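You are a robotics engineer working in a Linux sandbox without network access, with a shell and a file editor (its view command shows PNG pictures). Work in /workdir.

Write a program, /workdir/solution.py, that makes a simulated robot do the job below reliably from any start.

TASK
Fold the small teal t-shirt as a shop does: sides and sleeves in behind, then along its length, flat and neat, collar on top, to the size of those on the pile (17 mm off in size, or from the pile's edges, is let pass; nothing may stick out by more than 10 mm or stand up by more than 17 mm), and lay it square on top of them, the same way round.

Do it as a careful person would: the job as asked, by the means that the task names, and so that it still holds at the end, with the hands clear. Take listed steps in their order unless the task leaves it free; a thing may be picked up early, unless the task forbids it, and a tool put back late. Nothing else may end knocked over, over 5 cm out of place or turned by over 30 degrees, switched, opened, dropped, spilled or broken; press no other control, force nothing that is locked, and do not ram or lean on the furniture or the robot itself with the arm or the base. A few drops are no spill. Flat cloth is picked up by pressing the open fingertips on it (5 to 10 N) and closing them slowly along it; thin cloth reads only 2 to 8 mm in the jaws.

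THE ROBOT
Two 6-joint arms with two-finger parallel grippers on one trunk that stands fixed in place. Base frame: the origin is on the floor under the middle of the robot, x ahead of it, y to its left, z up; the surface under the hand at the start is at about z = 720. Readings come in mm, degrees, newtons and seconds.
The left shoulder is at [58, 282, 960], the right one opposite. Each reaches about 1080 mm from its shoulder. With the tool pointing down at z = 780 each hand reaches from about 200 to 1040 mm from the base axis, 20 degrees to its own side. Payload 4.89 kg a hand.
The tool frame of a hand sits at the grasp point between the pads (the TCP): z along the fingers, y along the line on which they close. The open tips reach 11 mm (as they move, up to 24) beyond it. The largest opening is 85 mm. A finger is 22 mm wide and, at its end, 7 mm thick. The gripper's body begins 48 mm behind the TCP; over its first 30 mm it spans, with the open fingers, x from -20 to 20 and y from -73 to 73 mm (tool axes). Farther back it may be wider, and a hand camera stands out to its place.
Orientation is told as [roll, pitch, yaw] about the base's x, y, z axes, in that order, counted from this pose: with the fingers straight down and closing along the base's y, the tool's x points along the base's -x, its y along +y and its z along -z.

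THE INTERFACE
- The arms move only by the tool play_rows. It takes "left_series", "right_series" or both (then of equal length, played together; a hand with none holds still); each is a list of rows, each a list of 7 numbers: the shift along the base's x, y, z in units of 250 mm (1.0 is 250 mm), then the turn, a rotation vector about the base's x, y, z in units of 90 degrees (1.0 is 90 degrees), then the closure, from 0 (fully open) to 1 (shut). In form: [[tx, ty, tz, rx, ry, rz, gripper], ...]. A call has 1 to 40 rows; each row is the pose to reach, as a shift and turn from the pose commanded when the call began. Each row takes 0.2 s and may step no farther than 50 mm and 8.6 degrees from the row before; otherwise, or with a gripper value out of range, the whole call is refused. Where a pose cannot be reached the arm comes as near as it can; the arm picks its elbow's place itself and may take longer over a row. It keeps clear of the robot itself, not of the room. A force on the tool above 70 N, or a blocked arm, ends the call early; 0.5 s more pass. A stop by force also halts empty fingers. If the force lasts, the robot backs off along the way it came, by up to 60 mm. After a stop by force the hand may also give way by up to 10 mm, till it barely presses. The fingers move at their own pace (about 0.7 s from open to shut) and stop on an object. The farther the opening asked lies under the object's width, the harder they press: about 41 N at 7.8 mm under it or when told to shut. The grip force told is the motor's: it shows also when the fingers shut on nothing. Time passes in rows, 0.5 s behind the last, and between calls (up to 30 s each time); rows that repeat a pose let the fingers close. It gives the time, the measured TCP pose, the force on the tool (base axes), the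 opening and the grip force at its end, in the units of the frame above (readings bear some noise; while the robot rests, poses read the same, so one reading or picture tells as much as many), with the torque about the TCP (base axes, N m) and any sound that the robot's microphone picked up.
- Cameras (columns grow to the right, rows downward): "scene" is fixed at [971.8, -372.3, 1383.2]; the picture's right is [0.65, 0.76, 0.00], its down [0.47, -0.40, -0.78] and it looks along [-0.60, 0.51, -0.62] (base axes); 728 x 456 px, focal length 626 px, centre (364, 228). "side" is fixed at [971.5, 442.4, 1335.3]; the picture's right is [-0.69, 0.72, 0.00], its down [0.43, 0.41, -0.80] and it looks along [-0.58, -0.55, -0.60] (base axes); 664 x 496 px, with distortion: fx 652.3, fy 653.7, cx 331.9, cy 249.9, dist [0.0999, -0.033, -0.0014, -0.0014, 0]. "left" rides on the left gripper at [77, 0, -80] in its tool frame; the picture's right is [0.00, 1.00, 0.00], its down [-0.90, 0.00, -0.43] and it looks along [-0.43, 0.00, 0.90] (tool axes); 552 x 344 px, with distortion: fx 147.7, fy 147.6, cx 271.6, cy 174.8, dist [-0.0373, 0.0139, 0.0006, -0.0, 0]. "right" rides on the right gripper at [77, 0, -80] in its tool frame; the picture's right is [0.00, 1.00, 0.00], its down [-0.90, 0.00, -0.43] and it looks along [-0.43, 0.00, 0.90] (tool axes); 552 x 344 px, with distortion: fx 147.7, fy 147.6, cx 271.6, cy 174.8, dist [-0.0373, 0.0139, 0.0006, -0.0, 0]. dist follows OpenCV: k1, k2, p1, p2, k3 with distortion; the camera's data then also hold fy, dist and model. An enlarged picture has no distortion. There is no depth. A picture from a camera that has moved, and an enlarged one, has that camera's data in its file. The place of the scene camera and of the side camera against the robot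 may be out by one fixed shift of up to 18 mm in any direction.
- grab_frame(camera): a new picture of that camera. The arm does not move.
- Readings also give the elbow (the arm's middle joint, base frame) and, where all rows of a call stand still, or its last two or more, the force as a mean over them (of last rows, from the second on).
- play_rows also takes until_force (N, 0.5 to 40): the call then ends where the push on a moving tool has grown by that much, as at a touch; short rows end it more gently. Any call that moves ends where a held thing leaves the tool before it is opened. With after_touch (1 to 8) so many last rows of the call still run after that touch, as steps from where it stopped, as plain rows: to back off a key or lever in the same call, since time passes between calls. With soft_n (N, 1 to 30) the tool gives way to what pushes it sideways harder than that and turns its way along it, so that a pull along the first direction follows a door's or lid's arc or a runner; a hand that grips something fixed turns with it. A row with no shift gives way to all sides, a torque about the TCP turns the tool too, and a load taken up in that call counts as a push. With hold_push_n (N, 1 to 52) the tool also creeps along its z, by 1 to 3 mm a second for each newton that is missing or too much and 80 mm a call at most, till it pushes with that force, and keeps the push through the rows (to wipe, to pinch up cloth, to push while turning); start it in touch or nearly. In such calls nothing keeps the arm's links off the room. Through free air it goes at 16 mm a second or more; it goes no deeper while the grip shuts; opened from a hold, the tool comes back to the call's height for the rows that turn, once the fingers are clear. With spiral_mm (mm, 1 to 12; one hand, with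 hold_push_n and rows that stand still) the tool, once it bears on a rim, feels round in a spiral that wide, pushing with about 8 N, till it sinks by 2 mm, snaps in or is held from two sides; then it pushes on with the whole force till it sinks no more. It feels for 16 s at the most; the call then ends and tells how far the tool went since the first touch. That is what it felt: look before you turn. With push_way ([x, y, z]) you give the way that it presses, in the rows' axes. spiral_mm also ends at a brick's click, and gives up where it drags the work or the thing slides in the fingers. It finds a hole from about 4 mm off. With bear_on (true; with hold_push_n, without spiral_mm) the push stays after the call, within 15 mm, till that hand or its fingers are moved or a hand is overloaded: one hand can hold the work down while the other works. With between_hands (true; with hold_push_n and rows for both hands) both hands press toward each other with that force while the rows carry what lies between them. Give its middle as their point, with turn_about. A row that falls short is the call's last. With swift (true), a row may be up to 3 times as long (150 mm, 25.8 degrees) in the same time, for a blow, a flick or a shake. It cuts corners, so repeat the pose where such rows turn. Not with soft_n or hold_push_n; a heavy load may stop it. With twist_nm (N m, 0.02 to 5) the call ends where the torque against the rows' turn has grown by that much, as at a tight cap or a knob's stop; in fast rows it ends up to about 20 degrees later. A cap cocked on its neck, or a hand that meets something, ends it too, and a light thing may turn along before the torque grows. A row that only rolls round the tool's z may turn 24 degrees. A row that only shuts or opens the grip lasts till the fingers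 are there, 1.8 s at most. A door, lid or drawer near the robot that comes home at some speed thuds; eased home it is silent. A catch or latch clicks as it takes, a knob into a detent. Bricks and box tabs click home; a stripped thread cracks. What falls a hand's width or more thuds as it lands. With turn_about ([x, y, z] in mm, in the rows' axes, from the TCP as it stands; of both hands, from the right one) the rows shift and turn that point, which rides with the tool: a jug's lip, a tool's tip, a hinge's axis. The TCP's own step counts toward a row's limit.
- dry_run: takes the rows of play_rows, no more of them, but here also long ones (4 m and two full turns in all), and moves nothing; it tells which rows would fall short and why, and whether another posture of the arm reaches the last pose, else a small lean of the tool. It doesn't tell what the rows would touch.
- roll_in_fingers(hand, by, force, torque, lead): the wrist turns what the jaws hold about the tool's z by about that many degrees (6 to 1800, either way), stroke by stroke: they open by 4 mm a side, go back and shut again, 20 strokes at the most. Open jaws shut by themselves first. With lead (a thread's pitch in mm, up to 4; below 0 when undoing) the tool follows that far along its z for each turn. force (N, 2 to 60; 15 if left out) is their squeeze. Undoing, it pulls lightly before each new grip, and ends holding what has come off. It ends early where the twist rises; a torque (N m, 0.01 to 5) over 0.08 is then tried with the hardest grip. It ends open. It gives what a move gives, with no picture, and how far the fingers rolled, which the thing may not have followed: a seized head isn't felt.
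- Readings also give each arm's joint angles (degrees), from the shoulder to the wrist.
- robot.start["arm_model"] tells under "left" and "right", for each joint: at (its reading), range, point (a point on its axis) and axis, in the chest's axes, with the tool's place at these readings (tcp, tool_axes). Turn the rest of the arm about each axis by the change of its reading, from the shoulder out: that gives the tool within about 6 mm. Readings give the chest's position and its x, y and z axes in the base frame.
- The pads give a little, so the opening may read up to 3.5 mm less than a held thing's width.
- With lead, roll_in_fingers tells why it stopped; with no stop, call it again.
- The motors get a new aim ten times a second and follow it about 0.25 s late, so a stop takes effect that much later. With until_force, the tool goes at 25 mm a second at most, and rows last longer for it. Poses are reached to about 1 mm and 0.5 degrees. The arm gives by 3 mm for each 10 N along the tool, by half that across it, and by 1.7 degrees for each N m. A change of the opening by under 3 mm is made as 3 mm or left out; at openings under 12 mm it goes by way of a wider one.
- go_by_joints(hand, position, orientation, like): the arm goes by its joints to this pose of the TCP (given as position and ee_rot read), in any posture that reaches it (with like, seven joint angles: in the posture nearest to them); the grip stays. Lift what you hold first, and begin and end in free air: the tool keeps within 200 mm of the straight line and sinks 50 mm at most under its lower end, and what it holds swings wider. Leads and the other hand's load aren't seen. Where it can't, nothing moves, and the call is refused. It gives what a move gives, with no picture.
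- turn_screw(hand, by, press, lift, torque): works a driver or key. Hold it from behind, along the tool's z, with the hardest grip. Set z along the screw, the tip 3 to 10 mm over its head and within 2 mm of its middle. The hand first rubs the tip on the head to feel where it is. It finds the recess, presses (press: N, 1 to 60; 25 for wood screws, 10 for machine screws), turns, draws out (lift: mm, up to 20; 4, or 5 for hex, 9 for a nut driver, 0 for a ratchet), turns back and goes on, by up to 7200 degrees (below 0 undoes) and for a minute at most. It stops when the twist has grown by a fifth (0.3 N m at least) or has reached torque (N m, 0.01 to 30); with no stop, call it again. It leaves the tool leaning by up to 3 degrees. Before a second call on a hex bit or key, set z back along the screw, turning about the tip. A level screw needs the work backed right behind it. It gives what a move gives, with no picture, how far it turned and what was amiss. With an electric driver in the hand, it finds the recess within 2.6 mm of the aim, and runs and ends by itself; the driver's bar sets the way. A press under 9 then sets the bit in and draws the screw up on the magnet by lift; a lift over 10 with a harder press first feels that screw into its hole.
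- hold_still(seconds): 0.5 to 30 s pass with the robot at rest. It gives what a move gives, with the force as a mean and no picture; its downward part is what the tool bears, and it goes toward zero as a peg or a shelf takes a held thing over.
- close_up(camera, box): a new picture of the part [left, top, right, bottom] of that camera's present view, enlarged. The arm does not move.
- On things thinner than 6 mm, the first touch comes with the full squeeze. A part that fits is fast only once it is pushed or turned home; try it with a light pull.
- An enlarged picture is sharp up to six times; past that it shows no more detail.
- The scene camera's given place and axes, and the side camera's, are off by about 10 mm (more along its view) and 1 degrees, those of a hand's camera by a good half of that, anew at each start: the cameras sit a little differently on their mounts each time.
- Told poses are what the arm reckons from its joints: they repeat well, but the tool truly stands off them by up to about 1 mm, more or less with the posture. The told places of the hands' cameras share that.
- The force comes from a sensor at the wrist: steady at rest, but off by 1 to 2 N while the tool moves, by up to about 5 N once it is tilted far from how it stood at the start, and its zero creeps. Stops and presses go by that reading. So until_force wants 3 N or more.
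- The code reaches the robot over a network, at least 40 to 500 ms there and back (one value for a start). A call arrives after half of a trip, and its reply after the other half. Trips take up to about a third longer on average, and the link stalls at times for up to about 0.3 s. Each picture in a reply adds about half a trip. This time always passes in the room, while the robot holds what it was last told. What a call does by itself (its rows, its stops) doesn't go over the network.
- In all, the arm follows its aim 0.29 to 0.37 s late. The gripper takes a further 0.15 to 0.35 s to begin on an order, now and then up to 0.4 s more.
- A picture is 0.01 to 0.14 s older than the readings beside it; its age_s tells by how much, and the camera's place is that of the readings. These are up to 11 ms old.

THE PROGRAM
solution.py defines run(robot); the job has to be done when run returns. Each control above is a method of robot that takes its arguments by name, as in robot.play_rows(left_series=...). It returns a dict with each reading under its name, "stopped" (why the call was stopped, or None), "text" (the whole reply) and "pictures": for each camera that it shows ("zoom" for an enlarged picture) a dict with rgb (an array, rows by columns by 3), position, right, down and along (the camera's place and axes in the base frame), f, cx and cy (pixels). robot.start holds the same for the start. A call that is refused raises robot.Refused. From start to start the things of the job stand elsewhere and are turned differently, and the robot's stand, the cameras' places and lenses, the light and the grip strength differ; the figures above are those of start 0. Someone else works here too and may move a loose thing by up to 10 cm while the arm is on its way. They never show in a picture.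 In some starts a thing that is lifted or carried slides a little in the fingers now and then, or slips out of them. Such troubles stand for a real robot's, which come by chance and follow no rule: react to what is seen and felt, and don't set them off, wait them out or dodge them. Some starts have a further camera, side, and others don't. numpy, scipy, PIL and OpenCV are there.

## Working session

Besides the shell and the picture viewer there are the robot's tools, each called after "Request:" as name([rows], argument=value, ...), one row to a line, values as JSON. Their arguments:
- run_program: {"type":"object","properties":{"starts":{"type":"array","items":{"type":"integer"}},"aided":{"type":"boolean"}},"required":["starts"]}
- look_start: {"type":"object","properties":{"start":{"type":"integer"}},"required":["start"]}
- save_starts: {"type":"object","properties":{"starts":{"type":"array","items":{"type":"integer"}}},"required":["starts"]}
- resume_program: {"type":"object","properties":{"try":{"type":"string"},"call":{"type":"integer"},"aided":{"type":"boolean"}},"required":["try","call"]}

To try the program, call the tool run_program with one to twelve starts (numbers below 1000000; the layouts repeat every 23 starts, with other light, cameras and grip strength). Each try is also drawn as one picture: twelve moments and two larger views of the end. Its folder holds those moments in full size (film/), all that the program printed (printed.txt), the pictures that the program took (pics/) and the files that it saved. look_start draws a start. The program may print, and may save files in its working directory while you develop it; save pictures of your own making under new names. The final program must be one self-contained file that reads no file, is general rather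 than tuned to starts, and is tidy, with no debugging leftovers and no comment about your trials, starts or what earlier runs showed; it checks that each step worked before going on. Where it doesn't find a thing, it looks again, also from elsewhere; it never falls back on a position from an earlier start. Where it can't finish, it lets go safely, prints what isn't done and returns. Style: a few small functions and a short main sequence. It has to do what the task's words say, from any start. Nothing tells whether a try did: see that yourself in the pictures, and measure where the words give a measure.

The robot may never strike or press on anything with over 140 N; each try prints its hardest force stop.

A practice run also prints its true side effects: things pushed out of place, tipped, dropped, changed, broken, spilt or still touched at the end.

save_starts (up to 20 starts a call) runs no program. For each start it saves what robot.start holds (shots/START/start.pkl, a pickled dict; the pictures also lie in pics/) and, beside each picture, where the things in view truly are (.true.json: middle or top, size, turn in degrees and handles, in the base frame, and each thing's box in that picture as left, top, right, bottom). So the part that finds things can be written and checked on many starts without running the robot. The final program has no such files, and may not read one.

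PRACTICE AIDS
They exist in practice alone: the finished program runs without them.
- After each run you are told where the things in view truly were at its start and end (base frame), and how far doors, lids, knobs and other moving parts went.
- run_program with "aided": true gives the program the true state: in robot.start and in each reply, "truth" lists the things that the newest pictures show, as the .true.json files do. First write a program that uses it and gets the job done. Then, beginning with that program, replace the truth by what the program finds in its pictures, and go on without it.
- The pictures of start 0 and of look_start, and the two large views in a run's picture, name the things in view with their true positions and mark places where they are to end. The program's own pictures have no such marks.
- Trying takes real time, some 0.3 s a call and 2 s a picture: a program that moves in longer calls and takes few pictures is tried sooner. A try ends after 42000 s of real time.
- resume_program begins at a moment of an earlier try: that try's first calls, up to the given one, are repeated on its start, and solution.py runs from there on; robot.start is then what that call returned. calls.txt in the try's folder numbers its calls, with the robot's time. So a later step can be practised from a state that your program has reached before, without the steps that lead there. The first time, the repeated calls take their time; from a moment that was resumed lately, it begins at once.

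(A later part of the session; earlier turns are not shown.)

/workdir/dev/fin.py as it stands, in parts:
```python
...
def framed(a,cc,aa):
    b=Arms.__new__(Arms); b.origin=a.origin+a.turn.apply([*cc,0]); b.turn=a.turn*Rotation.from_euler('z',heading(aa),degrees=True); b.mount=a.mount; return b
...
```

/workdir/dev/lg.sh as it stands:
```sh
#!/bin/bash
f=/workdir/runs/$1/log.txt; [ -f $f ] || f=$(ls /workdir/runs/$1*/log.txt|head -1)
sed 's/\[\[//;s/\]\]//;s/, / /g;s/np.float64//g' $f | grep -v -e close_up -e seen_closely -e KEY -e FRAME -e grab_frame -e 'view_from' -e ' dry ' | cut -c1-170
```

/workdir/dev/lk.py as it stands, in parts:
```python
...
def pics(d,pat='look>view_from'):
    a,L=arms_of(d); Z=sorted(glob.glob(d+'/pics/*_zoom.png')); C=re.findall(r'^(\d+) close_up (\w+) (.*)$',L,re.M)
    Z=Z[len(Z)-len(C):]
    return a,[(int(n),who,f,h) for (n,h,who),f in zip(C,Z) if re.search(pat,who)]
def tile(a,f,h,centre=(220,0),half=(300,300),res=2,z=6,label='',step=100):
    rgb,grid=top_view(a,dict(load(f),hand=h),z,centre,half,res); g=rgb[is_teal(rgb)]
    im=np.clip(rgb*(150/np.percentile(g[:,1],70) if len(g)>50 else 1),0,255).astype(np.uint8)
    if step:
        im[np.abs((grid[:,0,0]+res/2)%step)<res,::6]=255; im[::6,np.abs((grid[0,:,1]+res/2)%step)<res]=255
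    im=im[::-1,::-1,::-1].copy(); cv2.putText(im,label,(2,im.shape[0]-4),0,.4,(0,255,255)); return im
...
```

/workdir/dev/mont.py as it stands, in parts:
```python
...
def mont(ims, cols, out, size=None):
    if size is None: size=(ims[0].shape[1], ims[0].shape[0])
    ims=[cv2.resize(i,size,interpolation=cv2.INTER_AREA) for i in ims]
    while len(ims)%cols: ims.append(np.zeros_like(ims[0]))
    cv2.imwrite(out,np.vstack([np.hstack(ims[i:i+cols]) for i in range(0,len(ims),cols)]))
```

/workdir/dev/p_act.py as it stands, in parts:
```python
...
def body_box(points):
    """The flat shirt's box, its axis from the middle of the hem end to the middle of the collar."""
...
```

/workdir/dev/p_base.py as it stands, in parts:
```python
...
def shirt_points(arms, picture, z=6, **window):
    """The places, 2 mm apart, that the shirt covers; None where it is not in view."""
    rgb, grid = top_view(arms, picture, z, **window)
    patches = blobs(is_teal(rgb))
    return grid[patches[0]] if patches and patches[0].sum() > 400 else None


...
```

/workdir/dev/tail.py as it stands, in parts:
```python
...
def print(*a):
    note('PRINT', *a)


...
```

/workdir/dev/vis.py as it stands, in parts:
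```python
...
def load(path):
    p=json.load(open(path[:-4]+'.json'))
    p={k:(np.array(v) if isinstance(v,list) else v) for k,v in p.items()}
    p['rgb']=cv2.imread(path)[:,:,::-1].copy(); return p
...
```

View /workdir/dev/v.png

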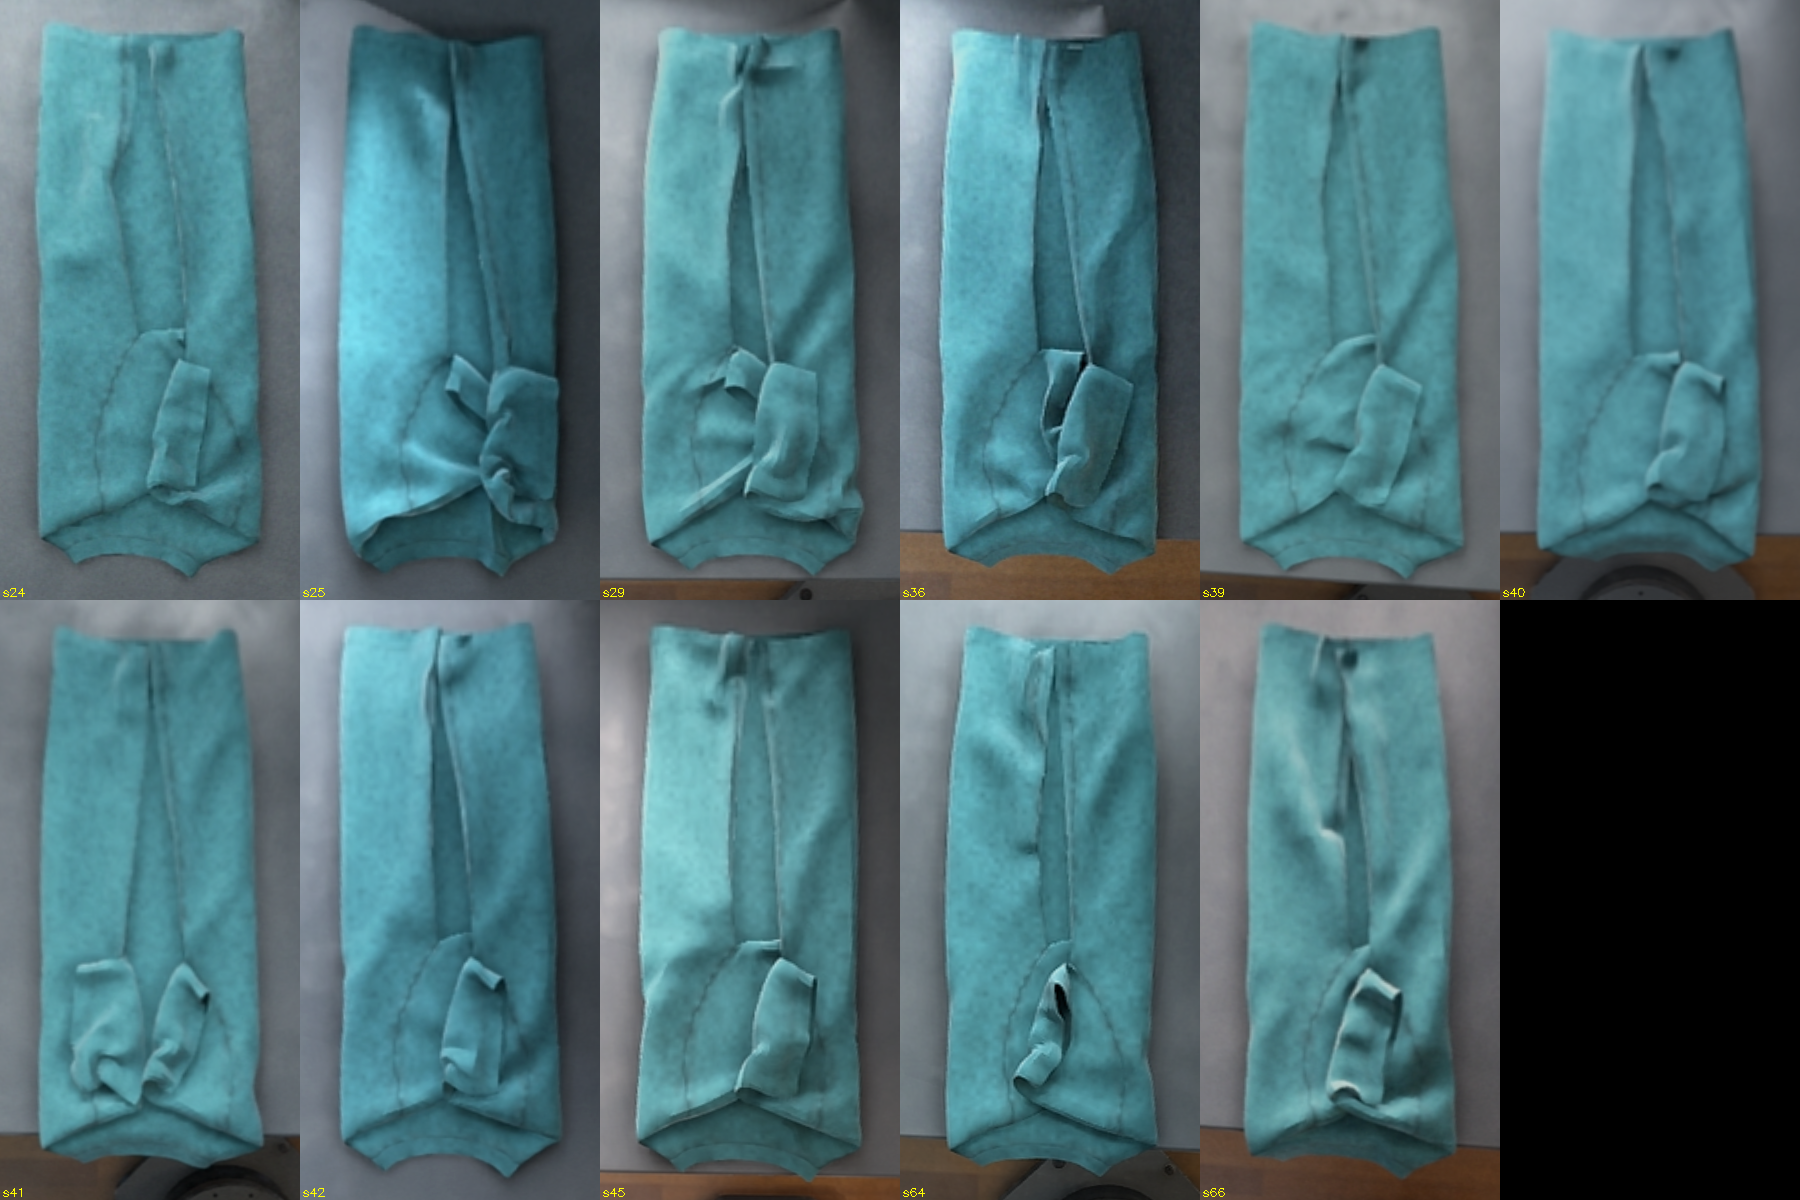

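```bash
cd /workdir/dev; ./lg.sh 023_start41 | grep -v '^      T' | cut -c1-150; tail -12 ../runs/023_start64/log.txt | cut -c1-200; cat st.py hm.py | head -80
```

```text
1 [7s t=2.8] survey l[191 215 385 0 5 -1] F[0.0 0.4 0.7] w85.2 r[191 -215 385 0 0 0] F[0.3 -0.1 -0.1] w85.2  
4 [17s t=6.6] survey l[252 190 330 -75 12 -2] F[0.2 0.1 1.3] w85.2 r[251 -190 329 75 0 0] F[0.1 -0.1 0.1] w85.2  
7 [29s t=10.1] survey l[252 230 260 0 14 0] F[0.0 0.1 1.1] w85.2 r[251 -230 260 0 14 0] F[0.5 -0.3 -0.4] w85.2  
10 [38s t=13.7] survey l[251 250 340 65 12 -1] F[0.2 -0.3 1.0] w85.2 r[251 -250 340 -65 0 0] F[0.2 -0.2 -0.2] w85.2  
   = look_at_pile Box(centre=([ 283.37 -252.06]) axis=([1.   0.03]) length=(227.07535018222268) width=(184.19645633926382))
   = table_end -503.9842979237999
   = pile_height 59.70948681235015
   = look_at_pile Box(centre=([ 283.34 -251.98]) axis=([1.   0.03]) length=(227.03393658510998) width=(186.15367424617665))
   = survey (([ 251. -102.]) Box(centre=([ 283.34 -353.98]) axis=([1.   0.03]) length=(227.03393658510998) width=(186.15367424617665)) (59.70948681235
   = hem_place (390 0)
21 [99s t=38.2] spread>open_up>take_heap>pinch>approach l[275 -2 108 -80 4 -13] F[0.2 -0.5 0.9] w44.4 r[307 -203 108 100 -1 8] F[0.2 0.0 0.2] w44.8  
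22 [131s t=40.0] fold>spread>open_up>take_heap>pinch l[275 -2 -1 -80 2 -12] F[-0.2 0.1 2.8] w44.4 r[307 -203 0 100 -2 8] F[0.0 0.7 7.1] w44.8  
23 [302s t=43.7] fold>spread>open_up>take_heap>pinch l[275 -1 15 -80 2 -12] F[0.1 0.9 0.5] w4.4 r[307 -203 15 100 -1 8] F[0.1 0.0 -0.1] w6.0  
24 [448s t=47.2] open_up>hang_and_lay l[0 103 450 -90 -3 -3] F[-0.2 -0.5 -0.1] w4.4 r[-1 -103 450 90 -3 -3] F[-0.1 -0.2 -0.4] w6.0  
25 [560s t=50.3] fold>spread>open_up>hang_and_lay l[1 130 449 -90 -6 -6] F[-1.8 -1.5 0.0] w4.4 r[0 -130 449 90 -6 -6] F[1.4 1.2 0.1] w6.0 stopped in r
27 [788s t=56.0] open_up>hang_and_lay l[399 127 9 -90 30 -3] F[-1.1 -0.6 2.0] w4.0 r[399 -128 8 90 -16 0] F[0.6 1.2 0.3] w6.0  
   = hang_and_lay 0
28 [900s t=58.6] fold>spread>open_up>let_go l[433 128 78 -90 43 -4] F[0.3 0.1 1.0] w44.0  
31 [1151s t=65.9] fold>spread>open_up>pinch>approach l[249 178 109 0 0 -1] F[0.0 -0.1 1.2] w40.0  
33 [1229s t=67.8] fold>spread>open_up>pinch l[250 176 2 0 0 -1] F[-0.7 1.0 6.2] w40.0  
34 [1342s t=70.0] fold>spread>open_up>pinch l[249 176 16 0 -1 0] F[-0.4 -0.2 -0.3] w2.4  
35 [1588s t=74.0] lay_out>hang_and_lay l[-1 185 451 -90 -12 -12] F[0.1 0.0 -0.2] w2.4 r[-1 -186 450 90 -12 -12] F[0.4 0.2 -0.6] w6.0  
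36 [1751s t=76.6] spread>open_up>lay_out>hang_and_lay l[0 206 450 -90 -16 -13] F[-1.2 -1.7 0.4] w2.4 r[0 -207 450 90 -15 -13] F[1.5 1.3 -0.5] w6.0 sto
38 [2083s t=82.8] lay_out>hang_and_lay l[399 204 8 -90 30 -1] F[-1.5 -0.8 1.0] w2.4 r[400 -204 8 90 -15 -1] F[0.7 1.0 0.2] w6.0  
   = hang_and_lay 0
39 [2151s t=85.6] fold>spread>open_up>lay_out>let_go l[433 204 159 -90 42 -1] F[0.1 0.0 1.2] w32.5 r[434 -204 158 90 -15 0] F[-0.2 0.0 -0.2] w32.0  
   = hem_corners {'left': ([146. 160.]) 'right': ([ 138. -146.])}
42 [2181s t=97.5] fold>spread>turn_by_hem>pinch>approach l[250 386 300 0 11 2] F[-0.6 -0.5 0.6] w84.8 r[149 143 110 88 5 -1] F[0.0 -0.6 0.1] w32.0  
44 [2198s t=99.4] fold>spread>turn_by_hem>pinch r[148 143 1 88 5 -1] F[-0.6 -1.0 5.4] w32.0  
45 [2255s t=101.3] fold>spread>turn_by_hem>pinch r[148 142 16 88 5 -1] F[0.6 -0.6 -0.4] w2.8  
46 [2371s t=104.7] fold>spread>turn_by_hem r[367 -133 120 3 0 0] F[0.3 0.3 -0.1] w2.8  
49 [2635s t=110.8] fold>spread>turn_by_hem>pinch>approach l[138 -137 110 88 5 -4] F[0.1 0.5 1.1] w31.6  
51 [2722s t=112.8] fold>spread>turn_by_hem>pinch l[136 -137 2 88 5 -4] F[-0.5 0.8 5.9] w32.0  
52 [2842s t=115.0] fold>spread>turn_by_hem>pinch l[136 -136 17 88 5 -4] F[0.7 -0.1 0.9] w1.6  
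53 [3055s t=121.4] fold>spread>turn_by_hem l[252 -20 451 -90 26 -7] F[-0.5 0.5 0.4] w1.6 r[252 -250 450 -90 0 1] F[0.3 -0.2 -0.6] w2.4  
54 [3118s t=123.8] lay_out>hang_and_lay l[-1 130 450 -90 -5 -6] F[0.2 -0.4 0.7] w1.6 r[0 -131 450 -90 -6 -5] F[0.3 -0.2 0.1] w2.4  
55 [3172s t=126.1] spread>turn_by_hem>lay_out>hang_and_lay l[0 147 450 -90 -9 -8] F[-2.4 -1.8 0.3] w1.6 r[0 -146 450 -90 -9 -7] F[2.2 1.8 -0.5] w2.4 s
57 [3338s t=131.8] lay_out>hang_and_lay l[390 143 9 -90 27 -3] F[-2.1 -0.7 2.3] w1.6 r[390 -144 8 -90 -15 -1] F[1.0 1.1 0.0] w2.4  
   = hang_and_lay 0
58 [3389s t=134.8] fold>spread>turn_by_hem>lay_out>let_go l[424 144 158 -90 39 -4] F[0.3 0.4 1.5] w32.5 r[423 -145 159 -90 -15 -1] F[-0.1 -0.2 -0.4] w
   = lies_flat True
   = body_area 124152
   = hem_corners {'left': ([392. 120.]) 'right': ([ 404. -166.])}
61 [3426s t=146.1] fold>spread>lay_by_hem>pinch>approach l[393 99 110 -43 30 -34] F[1.4 0.5 1.7] w32.5 r[399 -151 110 92 -5 1] F[0.1 -0.2 0.5] w32.5  
64 [3453s t=148.5] fold>spread>lay_by_hem>pinch l[398 101 3 -27 31 -22] F[0.0 1.3 6.5] w32.5 r[405 -151 1 92 -5 0] F[-1.2 -0.5 4.1] w32.5  
65 [3638s t=154.8] fold>spread>lay_by_hem>pinch l[398 101 17 -28 31 -22] F[0.7 0.3 1.2] w3.2 r[405 -151 17 92 -5 0] F[-0.1 0.6 0.0] w2.4  
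66 [3780s t=159.5] lay_out>hang_and_lay l[0 130 450 -90 -6 -7] F[-0.2 -0.8 0.7] w2.8 r[0 -130 450 90 -6 -5] F[0.8 0.1 -0.4] w2.4  
67 [3827s t=161.4] spread>lay_by_hem>lay_out>hang_and_lay l[0 141 451 -90 -9 -7] F[-1.6 -1.8 0.5] w2.8 r[0 -142 451 90 -9 -5] F[1.9 2.2 0.0] w2.4 stop
69 [3987s t=167.0] lay_out>hang_and_lay l[390 139 8 -90 27 -3] F[-1.5 -0.7 2.5] w2.8 r[390 -139 7 90 -15 -1] F[0.8 1.6 0.4] w2.4  
   = hang_and_lay 0
70 [4070s t=170.9] fold>spread>lay_by_hem>lay_out>let_go l[424 139 157 -90 39 -4] F[0.2 0.4 0.9] w31.6 r[423 -139 157 90 -15 -1] F[-0.1 0.1 -0.2] w32.
   = lies_flat True
   = body_area 128092
   = body Box(centre=array([197.     16.612]) axis=array([-1.    -0.018]) length=(433.0) width=(312.0)) left 84.1
   = side_bound 155.47574092145484
73 [4105s t=182.7] fold_sides>fold_side>fold_side>pinch>approach l[362 171 108 1 21 -2] F[0.2 0.7 0.8] w32.5 r[249 -386 299 0 -1 0] F[0.0 0.2 0.2] w85
75 [4125s t=184.6] fold>fold_sides>fold_side>fold_side>pinch l[362 172 2 1 19 -2] F[-1.2 1.1 5.9] w32.5  
76 [4174s t=186.5] fold>fold_sides>fold_side>fold_side>pinch l[362 158 16 1 19 -2] F[-0.5 -0.3 0.7] w2.0  
77 [4310s t=191.4] fold_side>fold_side>turn_over l[354 38 16 1 28 20] F[-0.9 0.4 0.8] w2.0  
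78 [4359s t=193.6] fold>fold_sides>fold_side>fold_side>let_go l[355 4 86 1 31 20] F[-0.5 0.1 0.5] w28.1  
81 [4379s t=200.2] fold_sides>fold_side>fold_side>pinch>approach l[118 195 109 1 1 -3] F[-0.1 0.1 1.2] w31.6 r[249 -385 299 0 -1 0] F[0.4 0.1 0.4] w85
83 [4411s t=202.1] fold>fold_sides>fold_side>fold_side>pinch l[117 195 2 1 1 -3] F[-1.7 1.1 9.7] w32.0  
84 [4476s t=204.1] fold>fold_sides>fold_side>fold_side>pinch l[117 185 16 1 0 -3] F[0.2 -0.3 0.4] w3.2  
85 [4543s t=206.0] fold_side>fold_side>turn_over l[74 32 24 1 0 0] F[0.0 -0.2 1.1] w3.2  
   = side_bound 88.774741806475
87 [4581s t=207.1] fold_sides>fold_side>fold_side l[75 26 23 1 0 0] F[0.0 -0.4 1.3] w3.2  
   = side_bound 84.7570382091175
89 [4650s t=209.0] fold_sides>fold_side>fold_side l[75 25 23 1 0 30] F[-0.7 0.3 0.0] w3.2  
90 [4712s t=211.8] fold>fold_sides>fold_side>fold_side>let_go l[75 -9 94 1 -1 21] F[-1.3 0.4 0.0] w28.1  
   = side_bound 84.96559416526866
   = side_bound 84.41421672738794
   = side_bound 83.67904681021365
   = body Box(centre=array([197.     16.612]) axis=array([-1.    -0.018]) length=(433.0) width=(312.0)) right 83.9
   = side_bound 154.47223398451197
93 [4747s t=221.5] fold_sides>fold_side>fold_side>pinch>approach l[250 385 299 0 10 2] F[0.0 -0.2 0.6] w85.2 r[360 -132 110 1 -1 2] F[0.0 0.0 0.4] w32
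95 [4774s t=223.4] fold>fold_sides>fold_side>fold_side>pinch r[361 -132 1 1 -1 2] F[-0.9 0.2 5.9] w32.5  
96 [4829s t=225.3] fold>fold_sides>fold_side>fold_side>pinch r[360 -118 16 1 -1 2] F[-0.1 -0.1 -0.2] w2.0  
97 [4878s t=227.1] fold_side>fold_side>turn_over r[354 0 16 1 0 -25] F[0.2 0.3 0.2] w2.0  
98 [4926s t=229.3] fold>fold_sides>fold_side>fold_side>let_go r[353 34 86 1 0 -25] F[0.4 0.1 -0.3] w28.1  
101 [4954s t=237.1] fold_sides>fold_side>fold_side>pinch>approach l[250 385 299 0 10 2] F[-0.5 -0.5 0.8] w85.2 r[123 -151 110 1 -8 3] F[-0.2 0.1 0.3] 
103 [4982s t=239.1] fold>fold_sides>fold_side>fold_side>pinch r[107 -166 1 1 -17 3] F[-0.6 1.2 11.0] w32.8  
104 [5048s t=241.0] fold>fold_sides>fold_side>fold_side>pinch r[107 -157 16 1 -17 3] F[0.0 0.0 0.2] w3.2  
105 [5118s t=243.2] fold_side>fold_side>turn_over r[54 -1 24 1 -1 0] F[0.1 -0.4 0.6] w3.2  
   = side_bound 89.44169514351329
107 [5156s t=244.3] fold_sides>fold_side>fold_side r[55 6 24 1 -1 0] F[-0.2 -0.6 0.2] w3.2  
   = side_bound 85.35047455443836
109 [5231s t=246.4] fold_sides>fold_side>fold_side r[54 9 24 1 0 -45] F[0.7 -0.2 -0.6] w2.8  
110 [5318s t=248.6] fold>fold_sides>fold_side>fold_side>let_go r[53 43 94 1 0 -45] F[0.5 0.0 -0.8] w28.1  
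113 [5347s t=256.4] fold>fold_length>pinch>approach l[408 70 109 -15 37 -26] F[0.6 0.3 1.8] w35.6 r[400 -34 109 90 -7 8] F[-0.6 0.1 0.4] w34.8  
PRINT Not done: the left hand does not reach the cloth
115 [5361s t=260.1] _run_code>withdraw l[250 386 299 0 11 2] F[-0.2 -0.4 0.7] w84.8 r[248 -385 299 0 -1 0] F[0.4 0.2 0.3] w85.2  
   = side_bound 84.95655402804667
97 [4638s t=205.5] fold_sides>fold_side>fold_side r[60 24 24 1 1 -45] F[1.2 1.4 -1.0] w3.5  
      T [[400, 25, 10], [403, 5, 17], [63, 26, 27], [80, -62, 9]] neck [-11, 11, -3] open 0.47 top 764.0
98 [4701s t=207.7] fold>fold_sides>fold_side>fold_side>let_go r[60 58 94 1 1 -45] F[0.4 1.2 -1.9] w28.3  
      T [[400, 25, 10], [403, 5, 17], [57, 20, 34], [80, -62, 9]] neck [-11, 11, -3] open 0.47 top 766.0
99 [4714s t=211.4] fold>fold_sides>look>view_from>approach l[249 385 301 0 9 2] F[-0.4 0.6 -0.2] w85.0 r[196 11 385 0 0 0] F[0.0 0.8 -0.8] w85.0  
100 close_up right fold>fold_sides>look>view_from
101 [4732s t=215.5] fold>fold_length>pinch>approach l[414 72 110 -12 39 -24] F[0.4 2.0 -1.2] w34.6 r[406 -34 109 93 -7 9] F[0.1 1.1 -1.2] w35.7  
102 close_up left fold>fold_length>pinch>seen_closely
   = seen_closely Grip(edge=([430.,  75.]), outward=([1.  , 0.04]), yaw=-90, lean=([ 0.37, -8.99]))
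PRINT Not done: the left hand does not reach the cloth
103 [4745s t=219.2] _run_code>withdraw l[249 386 301 0 9 2] F[-0.3 -0.1 -0.6] w85.0 r[250 -385 300 0 0 0] F[-0.1 0.8 -0.9] w85.0  
"""stages: spread, after each fold step, strip, packet, final"""
import sys
from lk import *
run=sys.argv[1]; cols=sys.argv[2].split(','); res=float(sys.argv[3]); S=sys.argv[4:] or sorted([d.split('start')[1] for d in glob.glob(f'../runs/{run}_start*')],key=int)
ims=[]
for s in S:
    d=f'../runs/{run}_start{s}'; a,P=pics(d); L=open(d+'/log.txt').read()
    for p in P: pass
    print(s,[(p[0],p[1].replace('>look>view_from','')[-22:]) for p in P])
    break
import sys
from fin import *
def heightmap(b,ps,h,half=(140,125),res=1.0):
    zs=np.arange(-30,52,1.5); C=[]
    for z in zs:
        V=[]
        for p in ps:
            rgb,_=top_view(b,p,h+z,(0,0),half,res); g=np.log(rgb.sum(2)+20); g=cv2.GaussianBlur(g,(0,0),.9)-cv2.GaussianBlur(g,(0,0),5); V.append(g/np.sqrt(cv2.GaussianBlur(g*g,(0,0),5)+1e-5))
        C.append(cv2.GaussianBlur(sum(V[i]*V[j] for i,j in combinations(range(len(V)),2)),(0,0),5))
    C=np.array(C); H=zs[C.argmax(0)].astype(np.float32); return cv2.medianBlur(H,5),C.max(0)/3
if __name__=='__main__':
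    run=sys.argv[1]; ims=[]
    for s in sys.argv[2:]:
        d=f'../runs/{run}_start{s}'; a,P=pics(d,'_stereo'); L=open(d+'/log.txt').read(); c,ax,ln,w,pc,pax,pl,pw,h=packet_of(L); b=framed(a,pc,pax)
        for k in range(0,len(P),3):
            ps=[dict(load(p[2]),hand=p[3]) for p in P[k:k+3]]; H,Q=heightmap(b,ps,h)
            rgb,_=top_view(b,ps[1],h+20,(0,0),(140,125),1.0); m=blobs(is_teal(rgb)|((rgb[...,0]>1.4*rgb[...,2])&(cv2.erode(cv2.morphologyEx(is_teal(rgb).astype(np.uint8),cv2.MORPH_CLOSE,np.ones((81,81))),np.ones((9,9)))>0)))[0]
            im=cv2.applyColorMap(np.clip(H*255/42,0,255).astype(np.uint8),cv2.COLORMAP_TURBO); im[~m]=0; im[Q<.15]//=3
            v=H[(cv2.erode(m.astype(np.uint8),np.ones((13,13)))>0)&(Q>.15)]; print(s,k,'pct 10 50 90 99',np.percentile(v,(10,50,90,99)).round(),'q',np.median(Q[m]).round(2))
            ims.append(im[::-1,::-1].copy())
        im=tile(b,P[-2][2],P[-2][3],(0,0),(140,125),1.0,h+20,f's{s}',0); cv2.rectangle(im,(125-94,140-114),(125+94,140+114),(255,255,255),1); ims.append(im)
    mont(ims,6,'v.png',(250,280))
```

```bash
cd /workdir/dev; time python3 hm.py 023 24 25 29 36 39 40 42 45 66
```

```text
24 0 pct 10 50 90 99 [16. 26. 34. 42.] q 0.72
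25 0 pct 10 50 90 99 [20. 26. 39. 46.] q 0.66
29 0 pct 10 50 90 99 [16. 22. 32. 45.] q 0.56
36 0 pct 10 50 90 99 [22. 27. 33. 48.] q 0.59
39 0 pct 10 50 90 99 [16. 24. 33. 48.] q 0.6
40 0 pct 10 50 90 99 [15. 22. 28. 34.] q 0.63
42 0 pct 10 50 90 99 [21. 27. 32. 34.] q 0.71
45 0 pct 10 50 90 99 [18. 24. 32. 45.] q 0.58
66 0 pct 10 50 90 99 [16. 24. 30. 34.] q 0.71
real	0m19.734s
user	0m18.899s
sys	0m0.389s
```

View /workdir/dev/v.png

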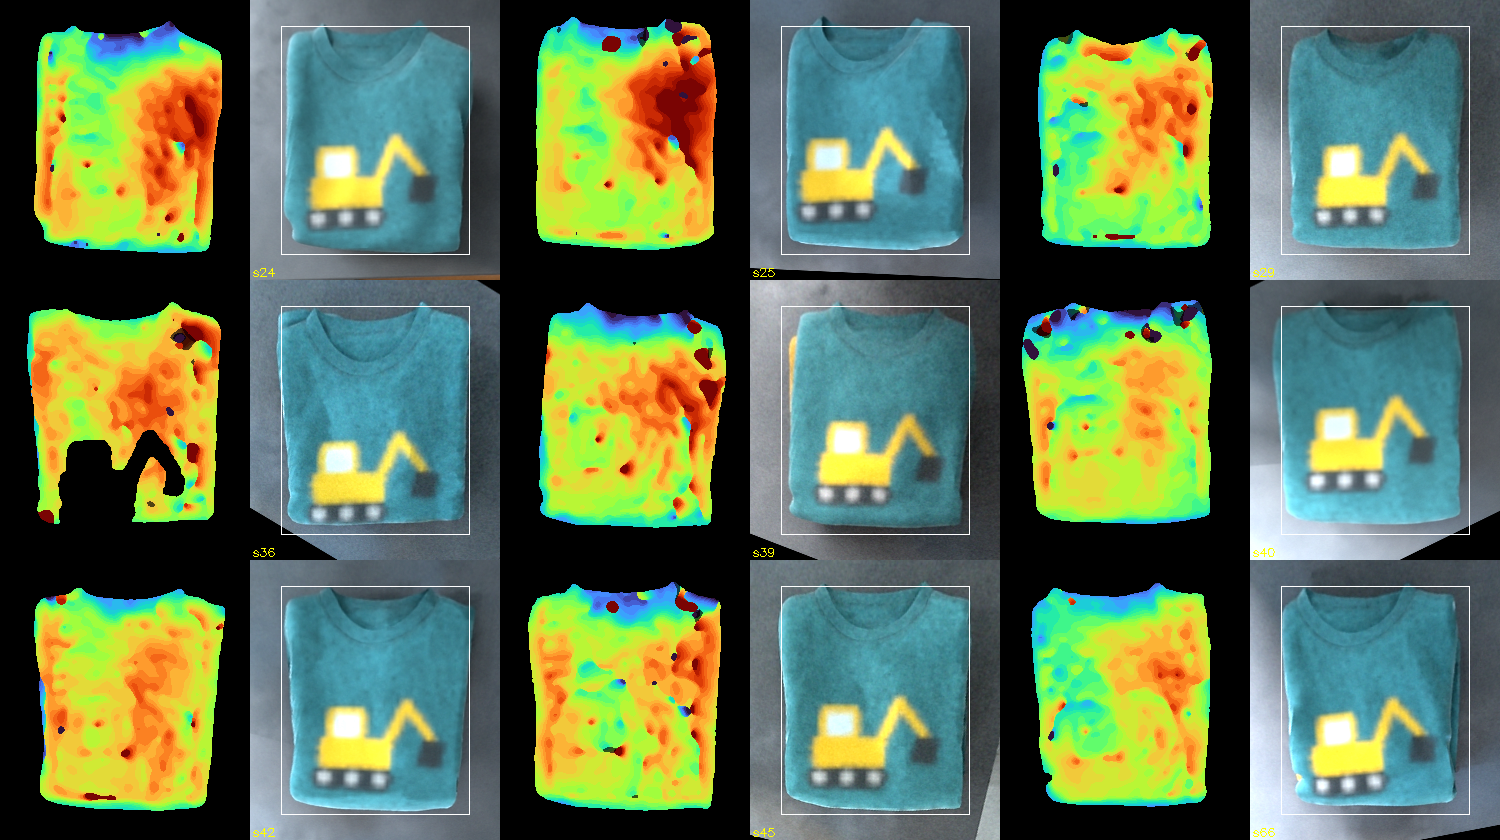

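```bash
cd /workdir/dev; cat sl.py; cat > sq.py <<'E'
import sys
from fin import *
exec(open('p_act.py').read())
run=sys.argv[1]; S=sys.argv[2:]; ims=[]
for s in S:
    d=f'../runs/{run}_start{s}'; a,P=pics(d); L=open(d+'/log.txt').read()
    k=[i for i,p in enumerate(P) if 'fold_sides' in p[1]]
    if len(k)<4: continue
    ps=[P[k[0]-1]]+[P[i] for i in k[:4]]
    body=body_box(shirt_points(a,dict(load(ps[0][2]),hand=ps[0][3])))
    b=framed(a,body.centre+body.axis*body.length/2,-body.axis)
    for i,p in enumerate(ps):
        cy=[0,110,40,-110,-40][i]
        if i==0: ims+= [tile(b,p[2],p[3],(130,c),(140,150),1.0,8,f's{s}',50) for c in (110,-110)]
        else: ims.append(tile(b,p[2],p[3],(130,cy),(140,150),1.0,8,f's{s} {p[0]}',50))
mont(ims,6,'v.png',(300,280))
E
python3 sq.py 023 24 25 29 42 45
```

```text
import sys
from fin import *
exec(open('p_act.py').read())
run=sys.argv[1]; S=sys.argv[2:] or sorted([d.split('start')[1] for d in glob.glob(f'../runs/{run}_start*')],key=int); ims=[]; rows=[]
for s in S:
    d=f'../runs/{run}_start{s}'; a,P=pics(d); L=open(d+'/log.txt').read()
    fs=[p for p in P if 'fold_side' in p[1]]
    if len(fs)<4: continue
    pts=lambda p,z:shirt_points(a,dict(load(p[2]),hand=p[3]),z)
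    flat=pts([p for p in P if 'spread>look' in p[1]][-1],6); body=body_box(flat)
    for k,h in enumerate(HANDS):
        out=-perp(body.axis)*SIDE[h]; so=lambda p:(body.length/2-(p-body.centre)@body.axis,(p-body.centre)@out)
        tip=lambda c:extreme(c[(c-body.centre)@body.axis>0.05*body.length],out)
        N=list(map(int,re.findall(r'^(\d+) grab_frame %s .*wide'%h,L,re.M))); n=N[0]; hp=lambda n:np.array(list(map(float,re.search(r'^%d \[.*?[lr]\[(\S+) (\S+) '%n,L,re.M).groups())))
        F=[x for x in sorted(glob.glob(d+f'/pics/*_{h}.png')) if not x.endswith(f'000_{h}.png')][-len(N):]
        near=[shirt_points(a,dict(load(f),hand=h),centre=body.centre+body.axis*(body.length/2-160)+out*90,half=(170,70),res=1.0) for f in F]
        done=pts(fs[2*k+1],10); sb=lambda c,st:side_bound(c,body,h,st)
        rows.append((h,'s%-3s%s flat %3d %3d | moved %3d %3d | pinch %3d %3d | t %3d '%(s,h[0],*so(tip(flat)),*so(tip(pts(fs[2*k],6))),*so(hp(n-3)),so(hp(n-1))[0])+' '.join('%3d (%3d)'%(so(hp(m-1))[1],sb(c,85)) for m,c in zip(N,near))+' %3d | end %3d %3d %3d %3d %3d'%(so(hp(N[-1]+1))[1],*[sb(done,x) for x in(85,150,220,300,400)])+(' | left now %3d %3d %3d %3d %3d'%tuple(side_bound(done,body,'left',x) for x in(85,150,220,300,400)) if k else '')))
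for h in HANDS: print('\n'.join(r[1] for r in rows if r[0]==h))
```

View /workdir/dev/v.png

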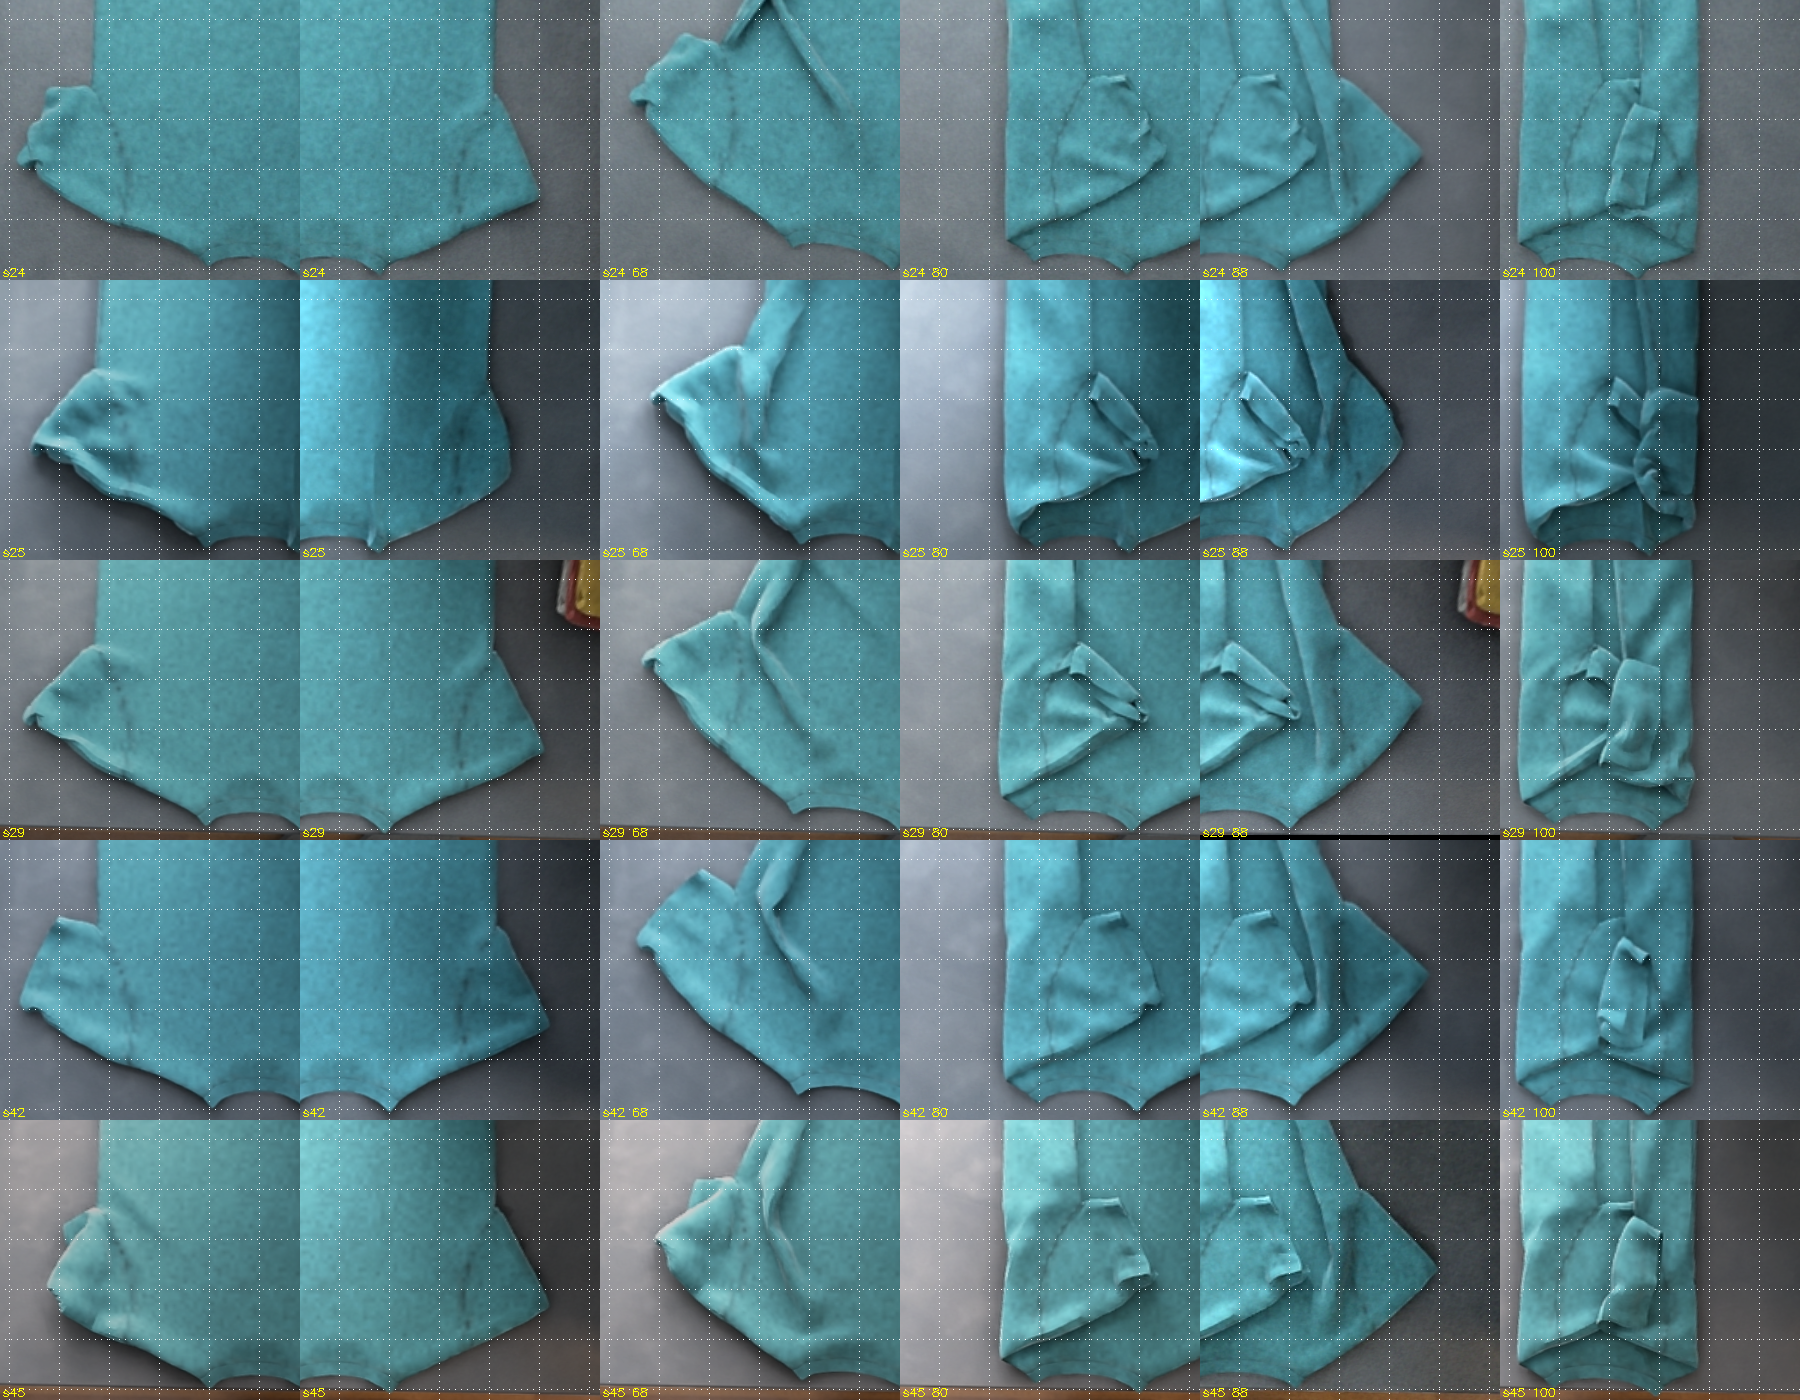

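```bash
cd /workdir/dev; cat > tp.py <<'E'
import re,glob,sys
for run in sys.argv[1].split(','):
  for d in sorted(glob.glob(f'../runs/{run}_start*')):
    out=[];who=None;top=None
    for l in open(d+'/log.txt').read().split('\n'):
        g=re.match(r'\d+ \[.*?\] (\S+)',l); t=re.search(r'^      T .* top (\S+)',l)
        if g:
            if who and top and (who.endswith(('let_go','pat','withdraw')) ) and any(k in who for k in('fold_side','fold_length','stack','pat','withdraw')): out.append('%s %d'%('>'.join(who.split('>')[-2:])[:12],top-(782 if top>790 else 720)))
            who=g.group(1)
        if t: top=float(t.group(1))
    print(d[-11:],' | '.join(out), 'end',top-782)
E
python3 tp.py 022,023 | sed 's/fold_side>le/S/g;s/fold_length>/L/;s/stack>let_go/ST/' | cut -c1-200
```

```text
022_start26 S 31 | S 37 | S 36 | S 39 | L 34 | ST 38 | pat>pat 34 | pat>pat 34 | _run_code>pa 34 end 34.0
22_start276 S 29 | S 36 | S 36 | S 39 | L 37 | ST 34 | pat>pat 33 | pat>pat 34 | _run_code>pa 34 end 34.0
022_start28 S 26 | S 30 | S 30 | S 35 | L 38 | ST 36 | pat>pat 35 | pat>pat 36 | _run_code>pa 36 end 36.0
022_start30 S 29 | S 31 | S 31 | S 34 | L 39 | ST 36 | pat>pat 31 | pat>pat 31 | _run_code>pa 31 end 31.0
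022_start31 S 26 | S 23 | S 27 | S 35 | L 40 | ST 34 | pat>pat 33 | pat>pat 33 | _run_code>pa 33 end 33.0
022_start32 S 28 | S 28 | S 28 | S 34 | L 43 | ST 35 | pat>pat 34 | pat>pat 34 | _run_code>pa 34 end 34.0
022_start34 S 29 | S 26 | S 27 | S 36 | L 40 | ST 34 | pat>pat 34 | pat>pat 34 | _run_code>pa 34 end 34.0
022_start35 S 30 | S 30 | S 30 | S 36 | L 34 | ST 35 | pat>pat 33 | pat>pat 35 | _run_code>pa 35 end 35.0
022_start37 S 29 | S 36 | S 36 | S 35 | L 42 | ST 48 | pat>pat 38 | pat>pat 40 | _run_code>pa 40 end 40.0
022_start38 S 29 | S 33 | S 33 | S 43 | L 48 | ST 36 | pat>pat 35 | pat>pat 35 | _run_code>pa 35 end 35.0
022_start43 S 28 | S 30 | S 31 | S 42 | L 47 | ST 40 | pat>pat 40 | pat>pat 40 | _run_code>pa 40 end 40.0
022_start44 S 28 | S 31 | S 31 | S 44 | L 42 | ST 43 | pat>pat 37 | pat>pat 38 | _run_code>pa 38 end 38.0
023_start24 S 29 | S 26 | S 27 | S 34 | L 41 | ST 39 | pat>pat 39 | pat>pat 39 | _run_code>pa 39 end 39.0
023_start25 S 29 | S 30 | S 29 | S 43 | L 42 | ST 43 | pat>pat 42 | pat>pat 43 | _run_code>pa 43 end 43.0
023_start27 S 33 | S 32 | fold>withdra 32 | fold>withdra 32 end -20.0
023_start29 S 27 | S 25 | S 31 | S 37 | L 42 | ST 38 | pat>pat 37 | pat>pat 37 | _run_code>pa 37 end 37.0
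023_start36 S 26 | S 31 | S 31 | S 42 | L 36 | ST 34 | pat>pat 35 | pat>pat 34 | _run_code>pa 34 end 34.0
023_start39 S 26 | S 22 | S 29 | S 33 | L 42 | ST 37 | pat>pat 37 | pat>pat 37 | _run_code>pa 37 end 37.0
023_start40 S 28 | S 22 | S 26 | S 37 | L 42 | ST 34 | pat>pat 33 | pat>pat 34 | _run_code>pa 34 end 34.0
023_start41 S 28 | S 30 | S 30 | S 34 end -28.0
023_start42 S 27 | S 21 | S 28 | S 32 | L 41 | ST 31 | pat>pat 31 | pat>pat 31 | _run_code>pa 31 end 31.0
023_start45 S 30 | S 24 | S 26 | S 35 | L 39 | ST 33 | pat>pat 33 | pat>pat 33 | _run_code>pa 33 end 33.0
023_start64 S 27 | S 22 | S 29 | S 46 end -16.0
023_start66 S 28 | S 26 | S 31 | S 38 | L 36 | ST 36 | pat>pat 35 | pat>pat 36 | _run_code>pa 36 end 36.0
```

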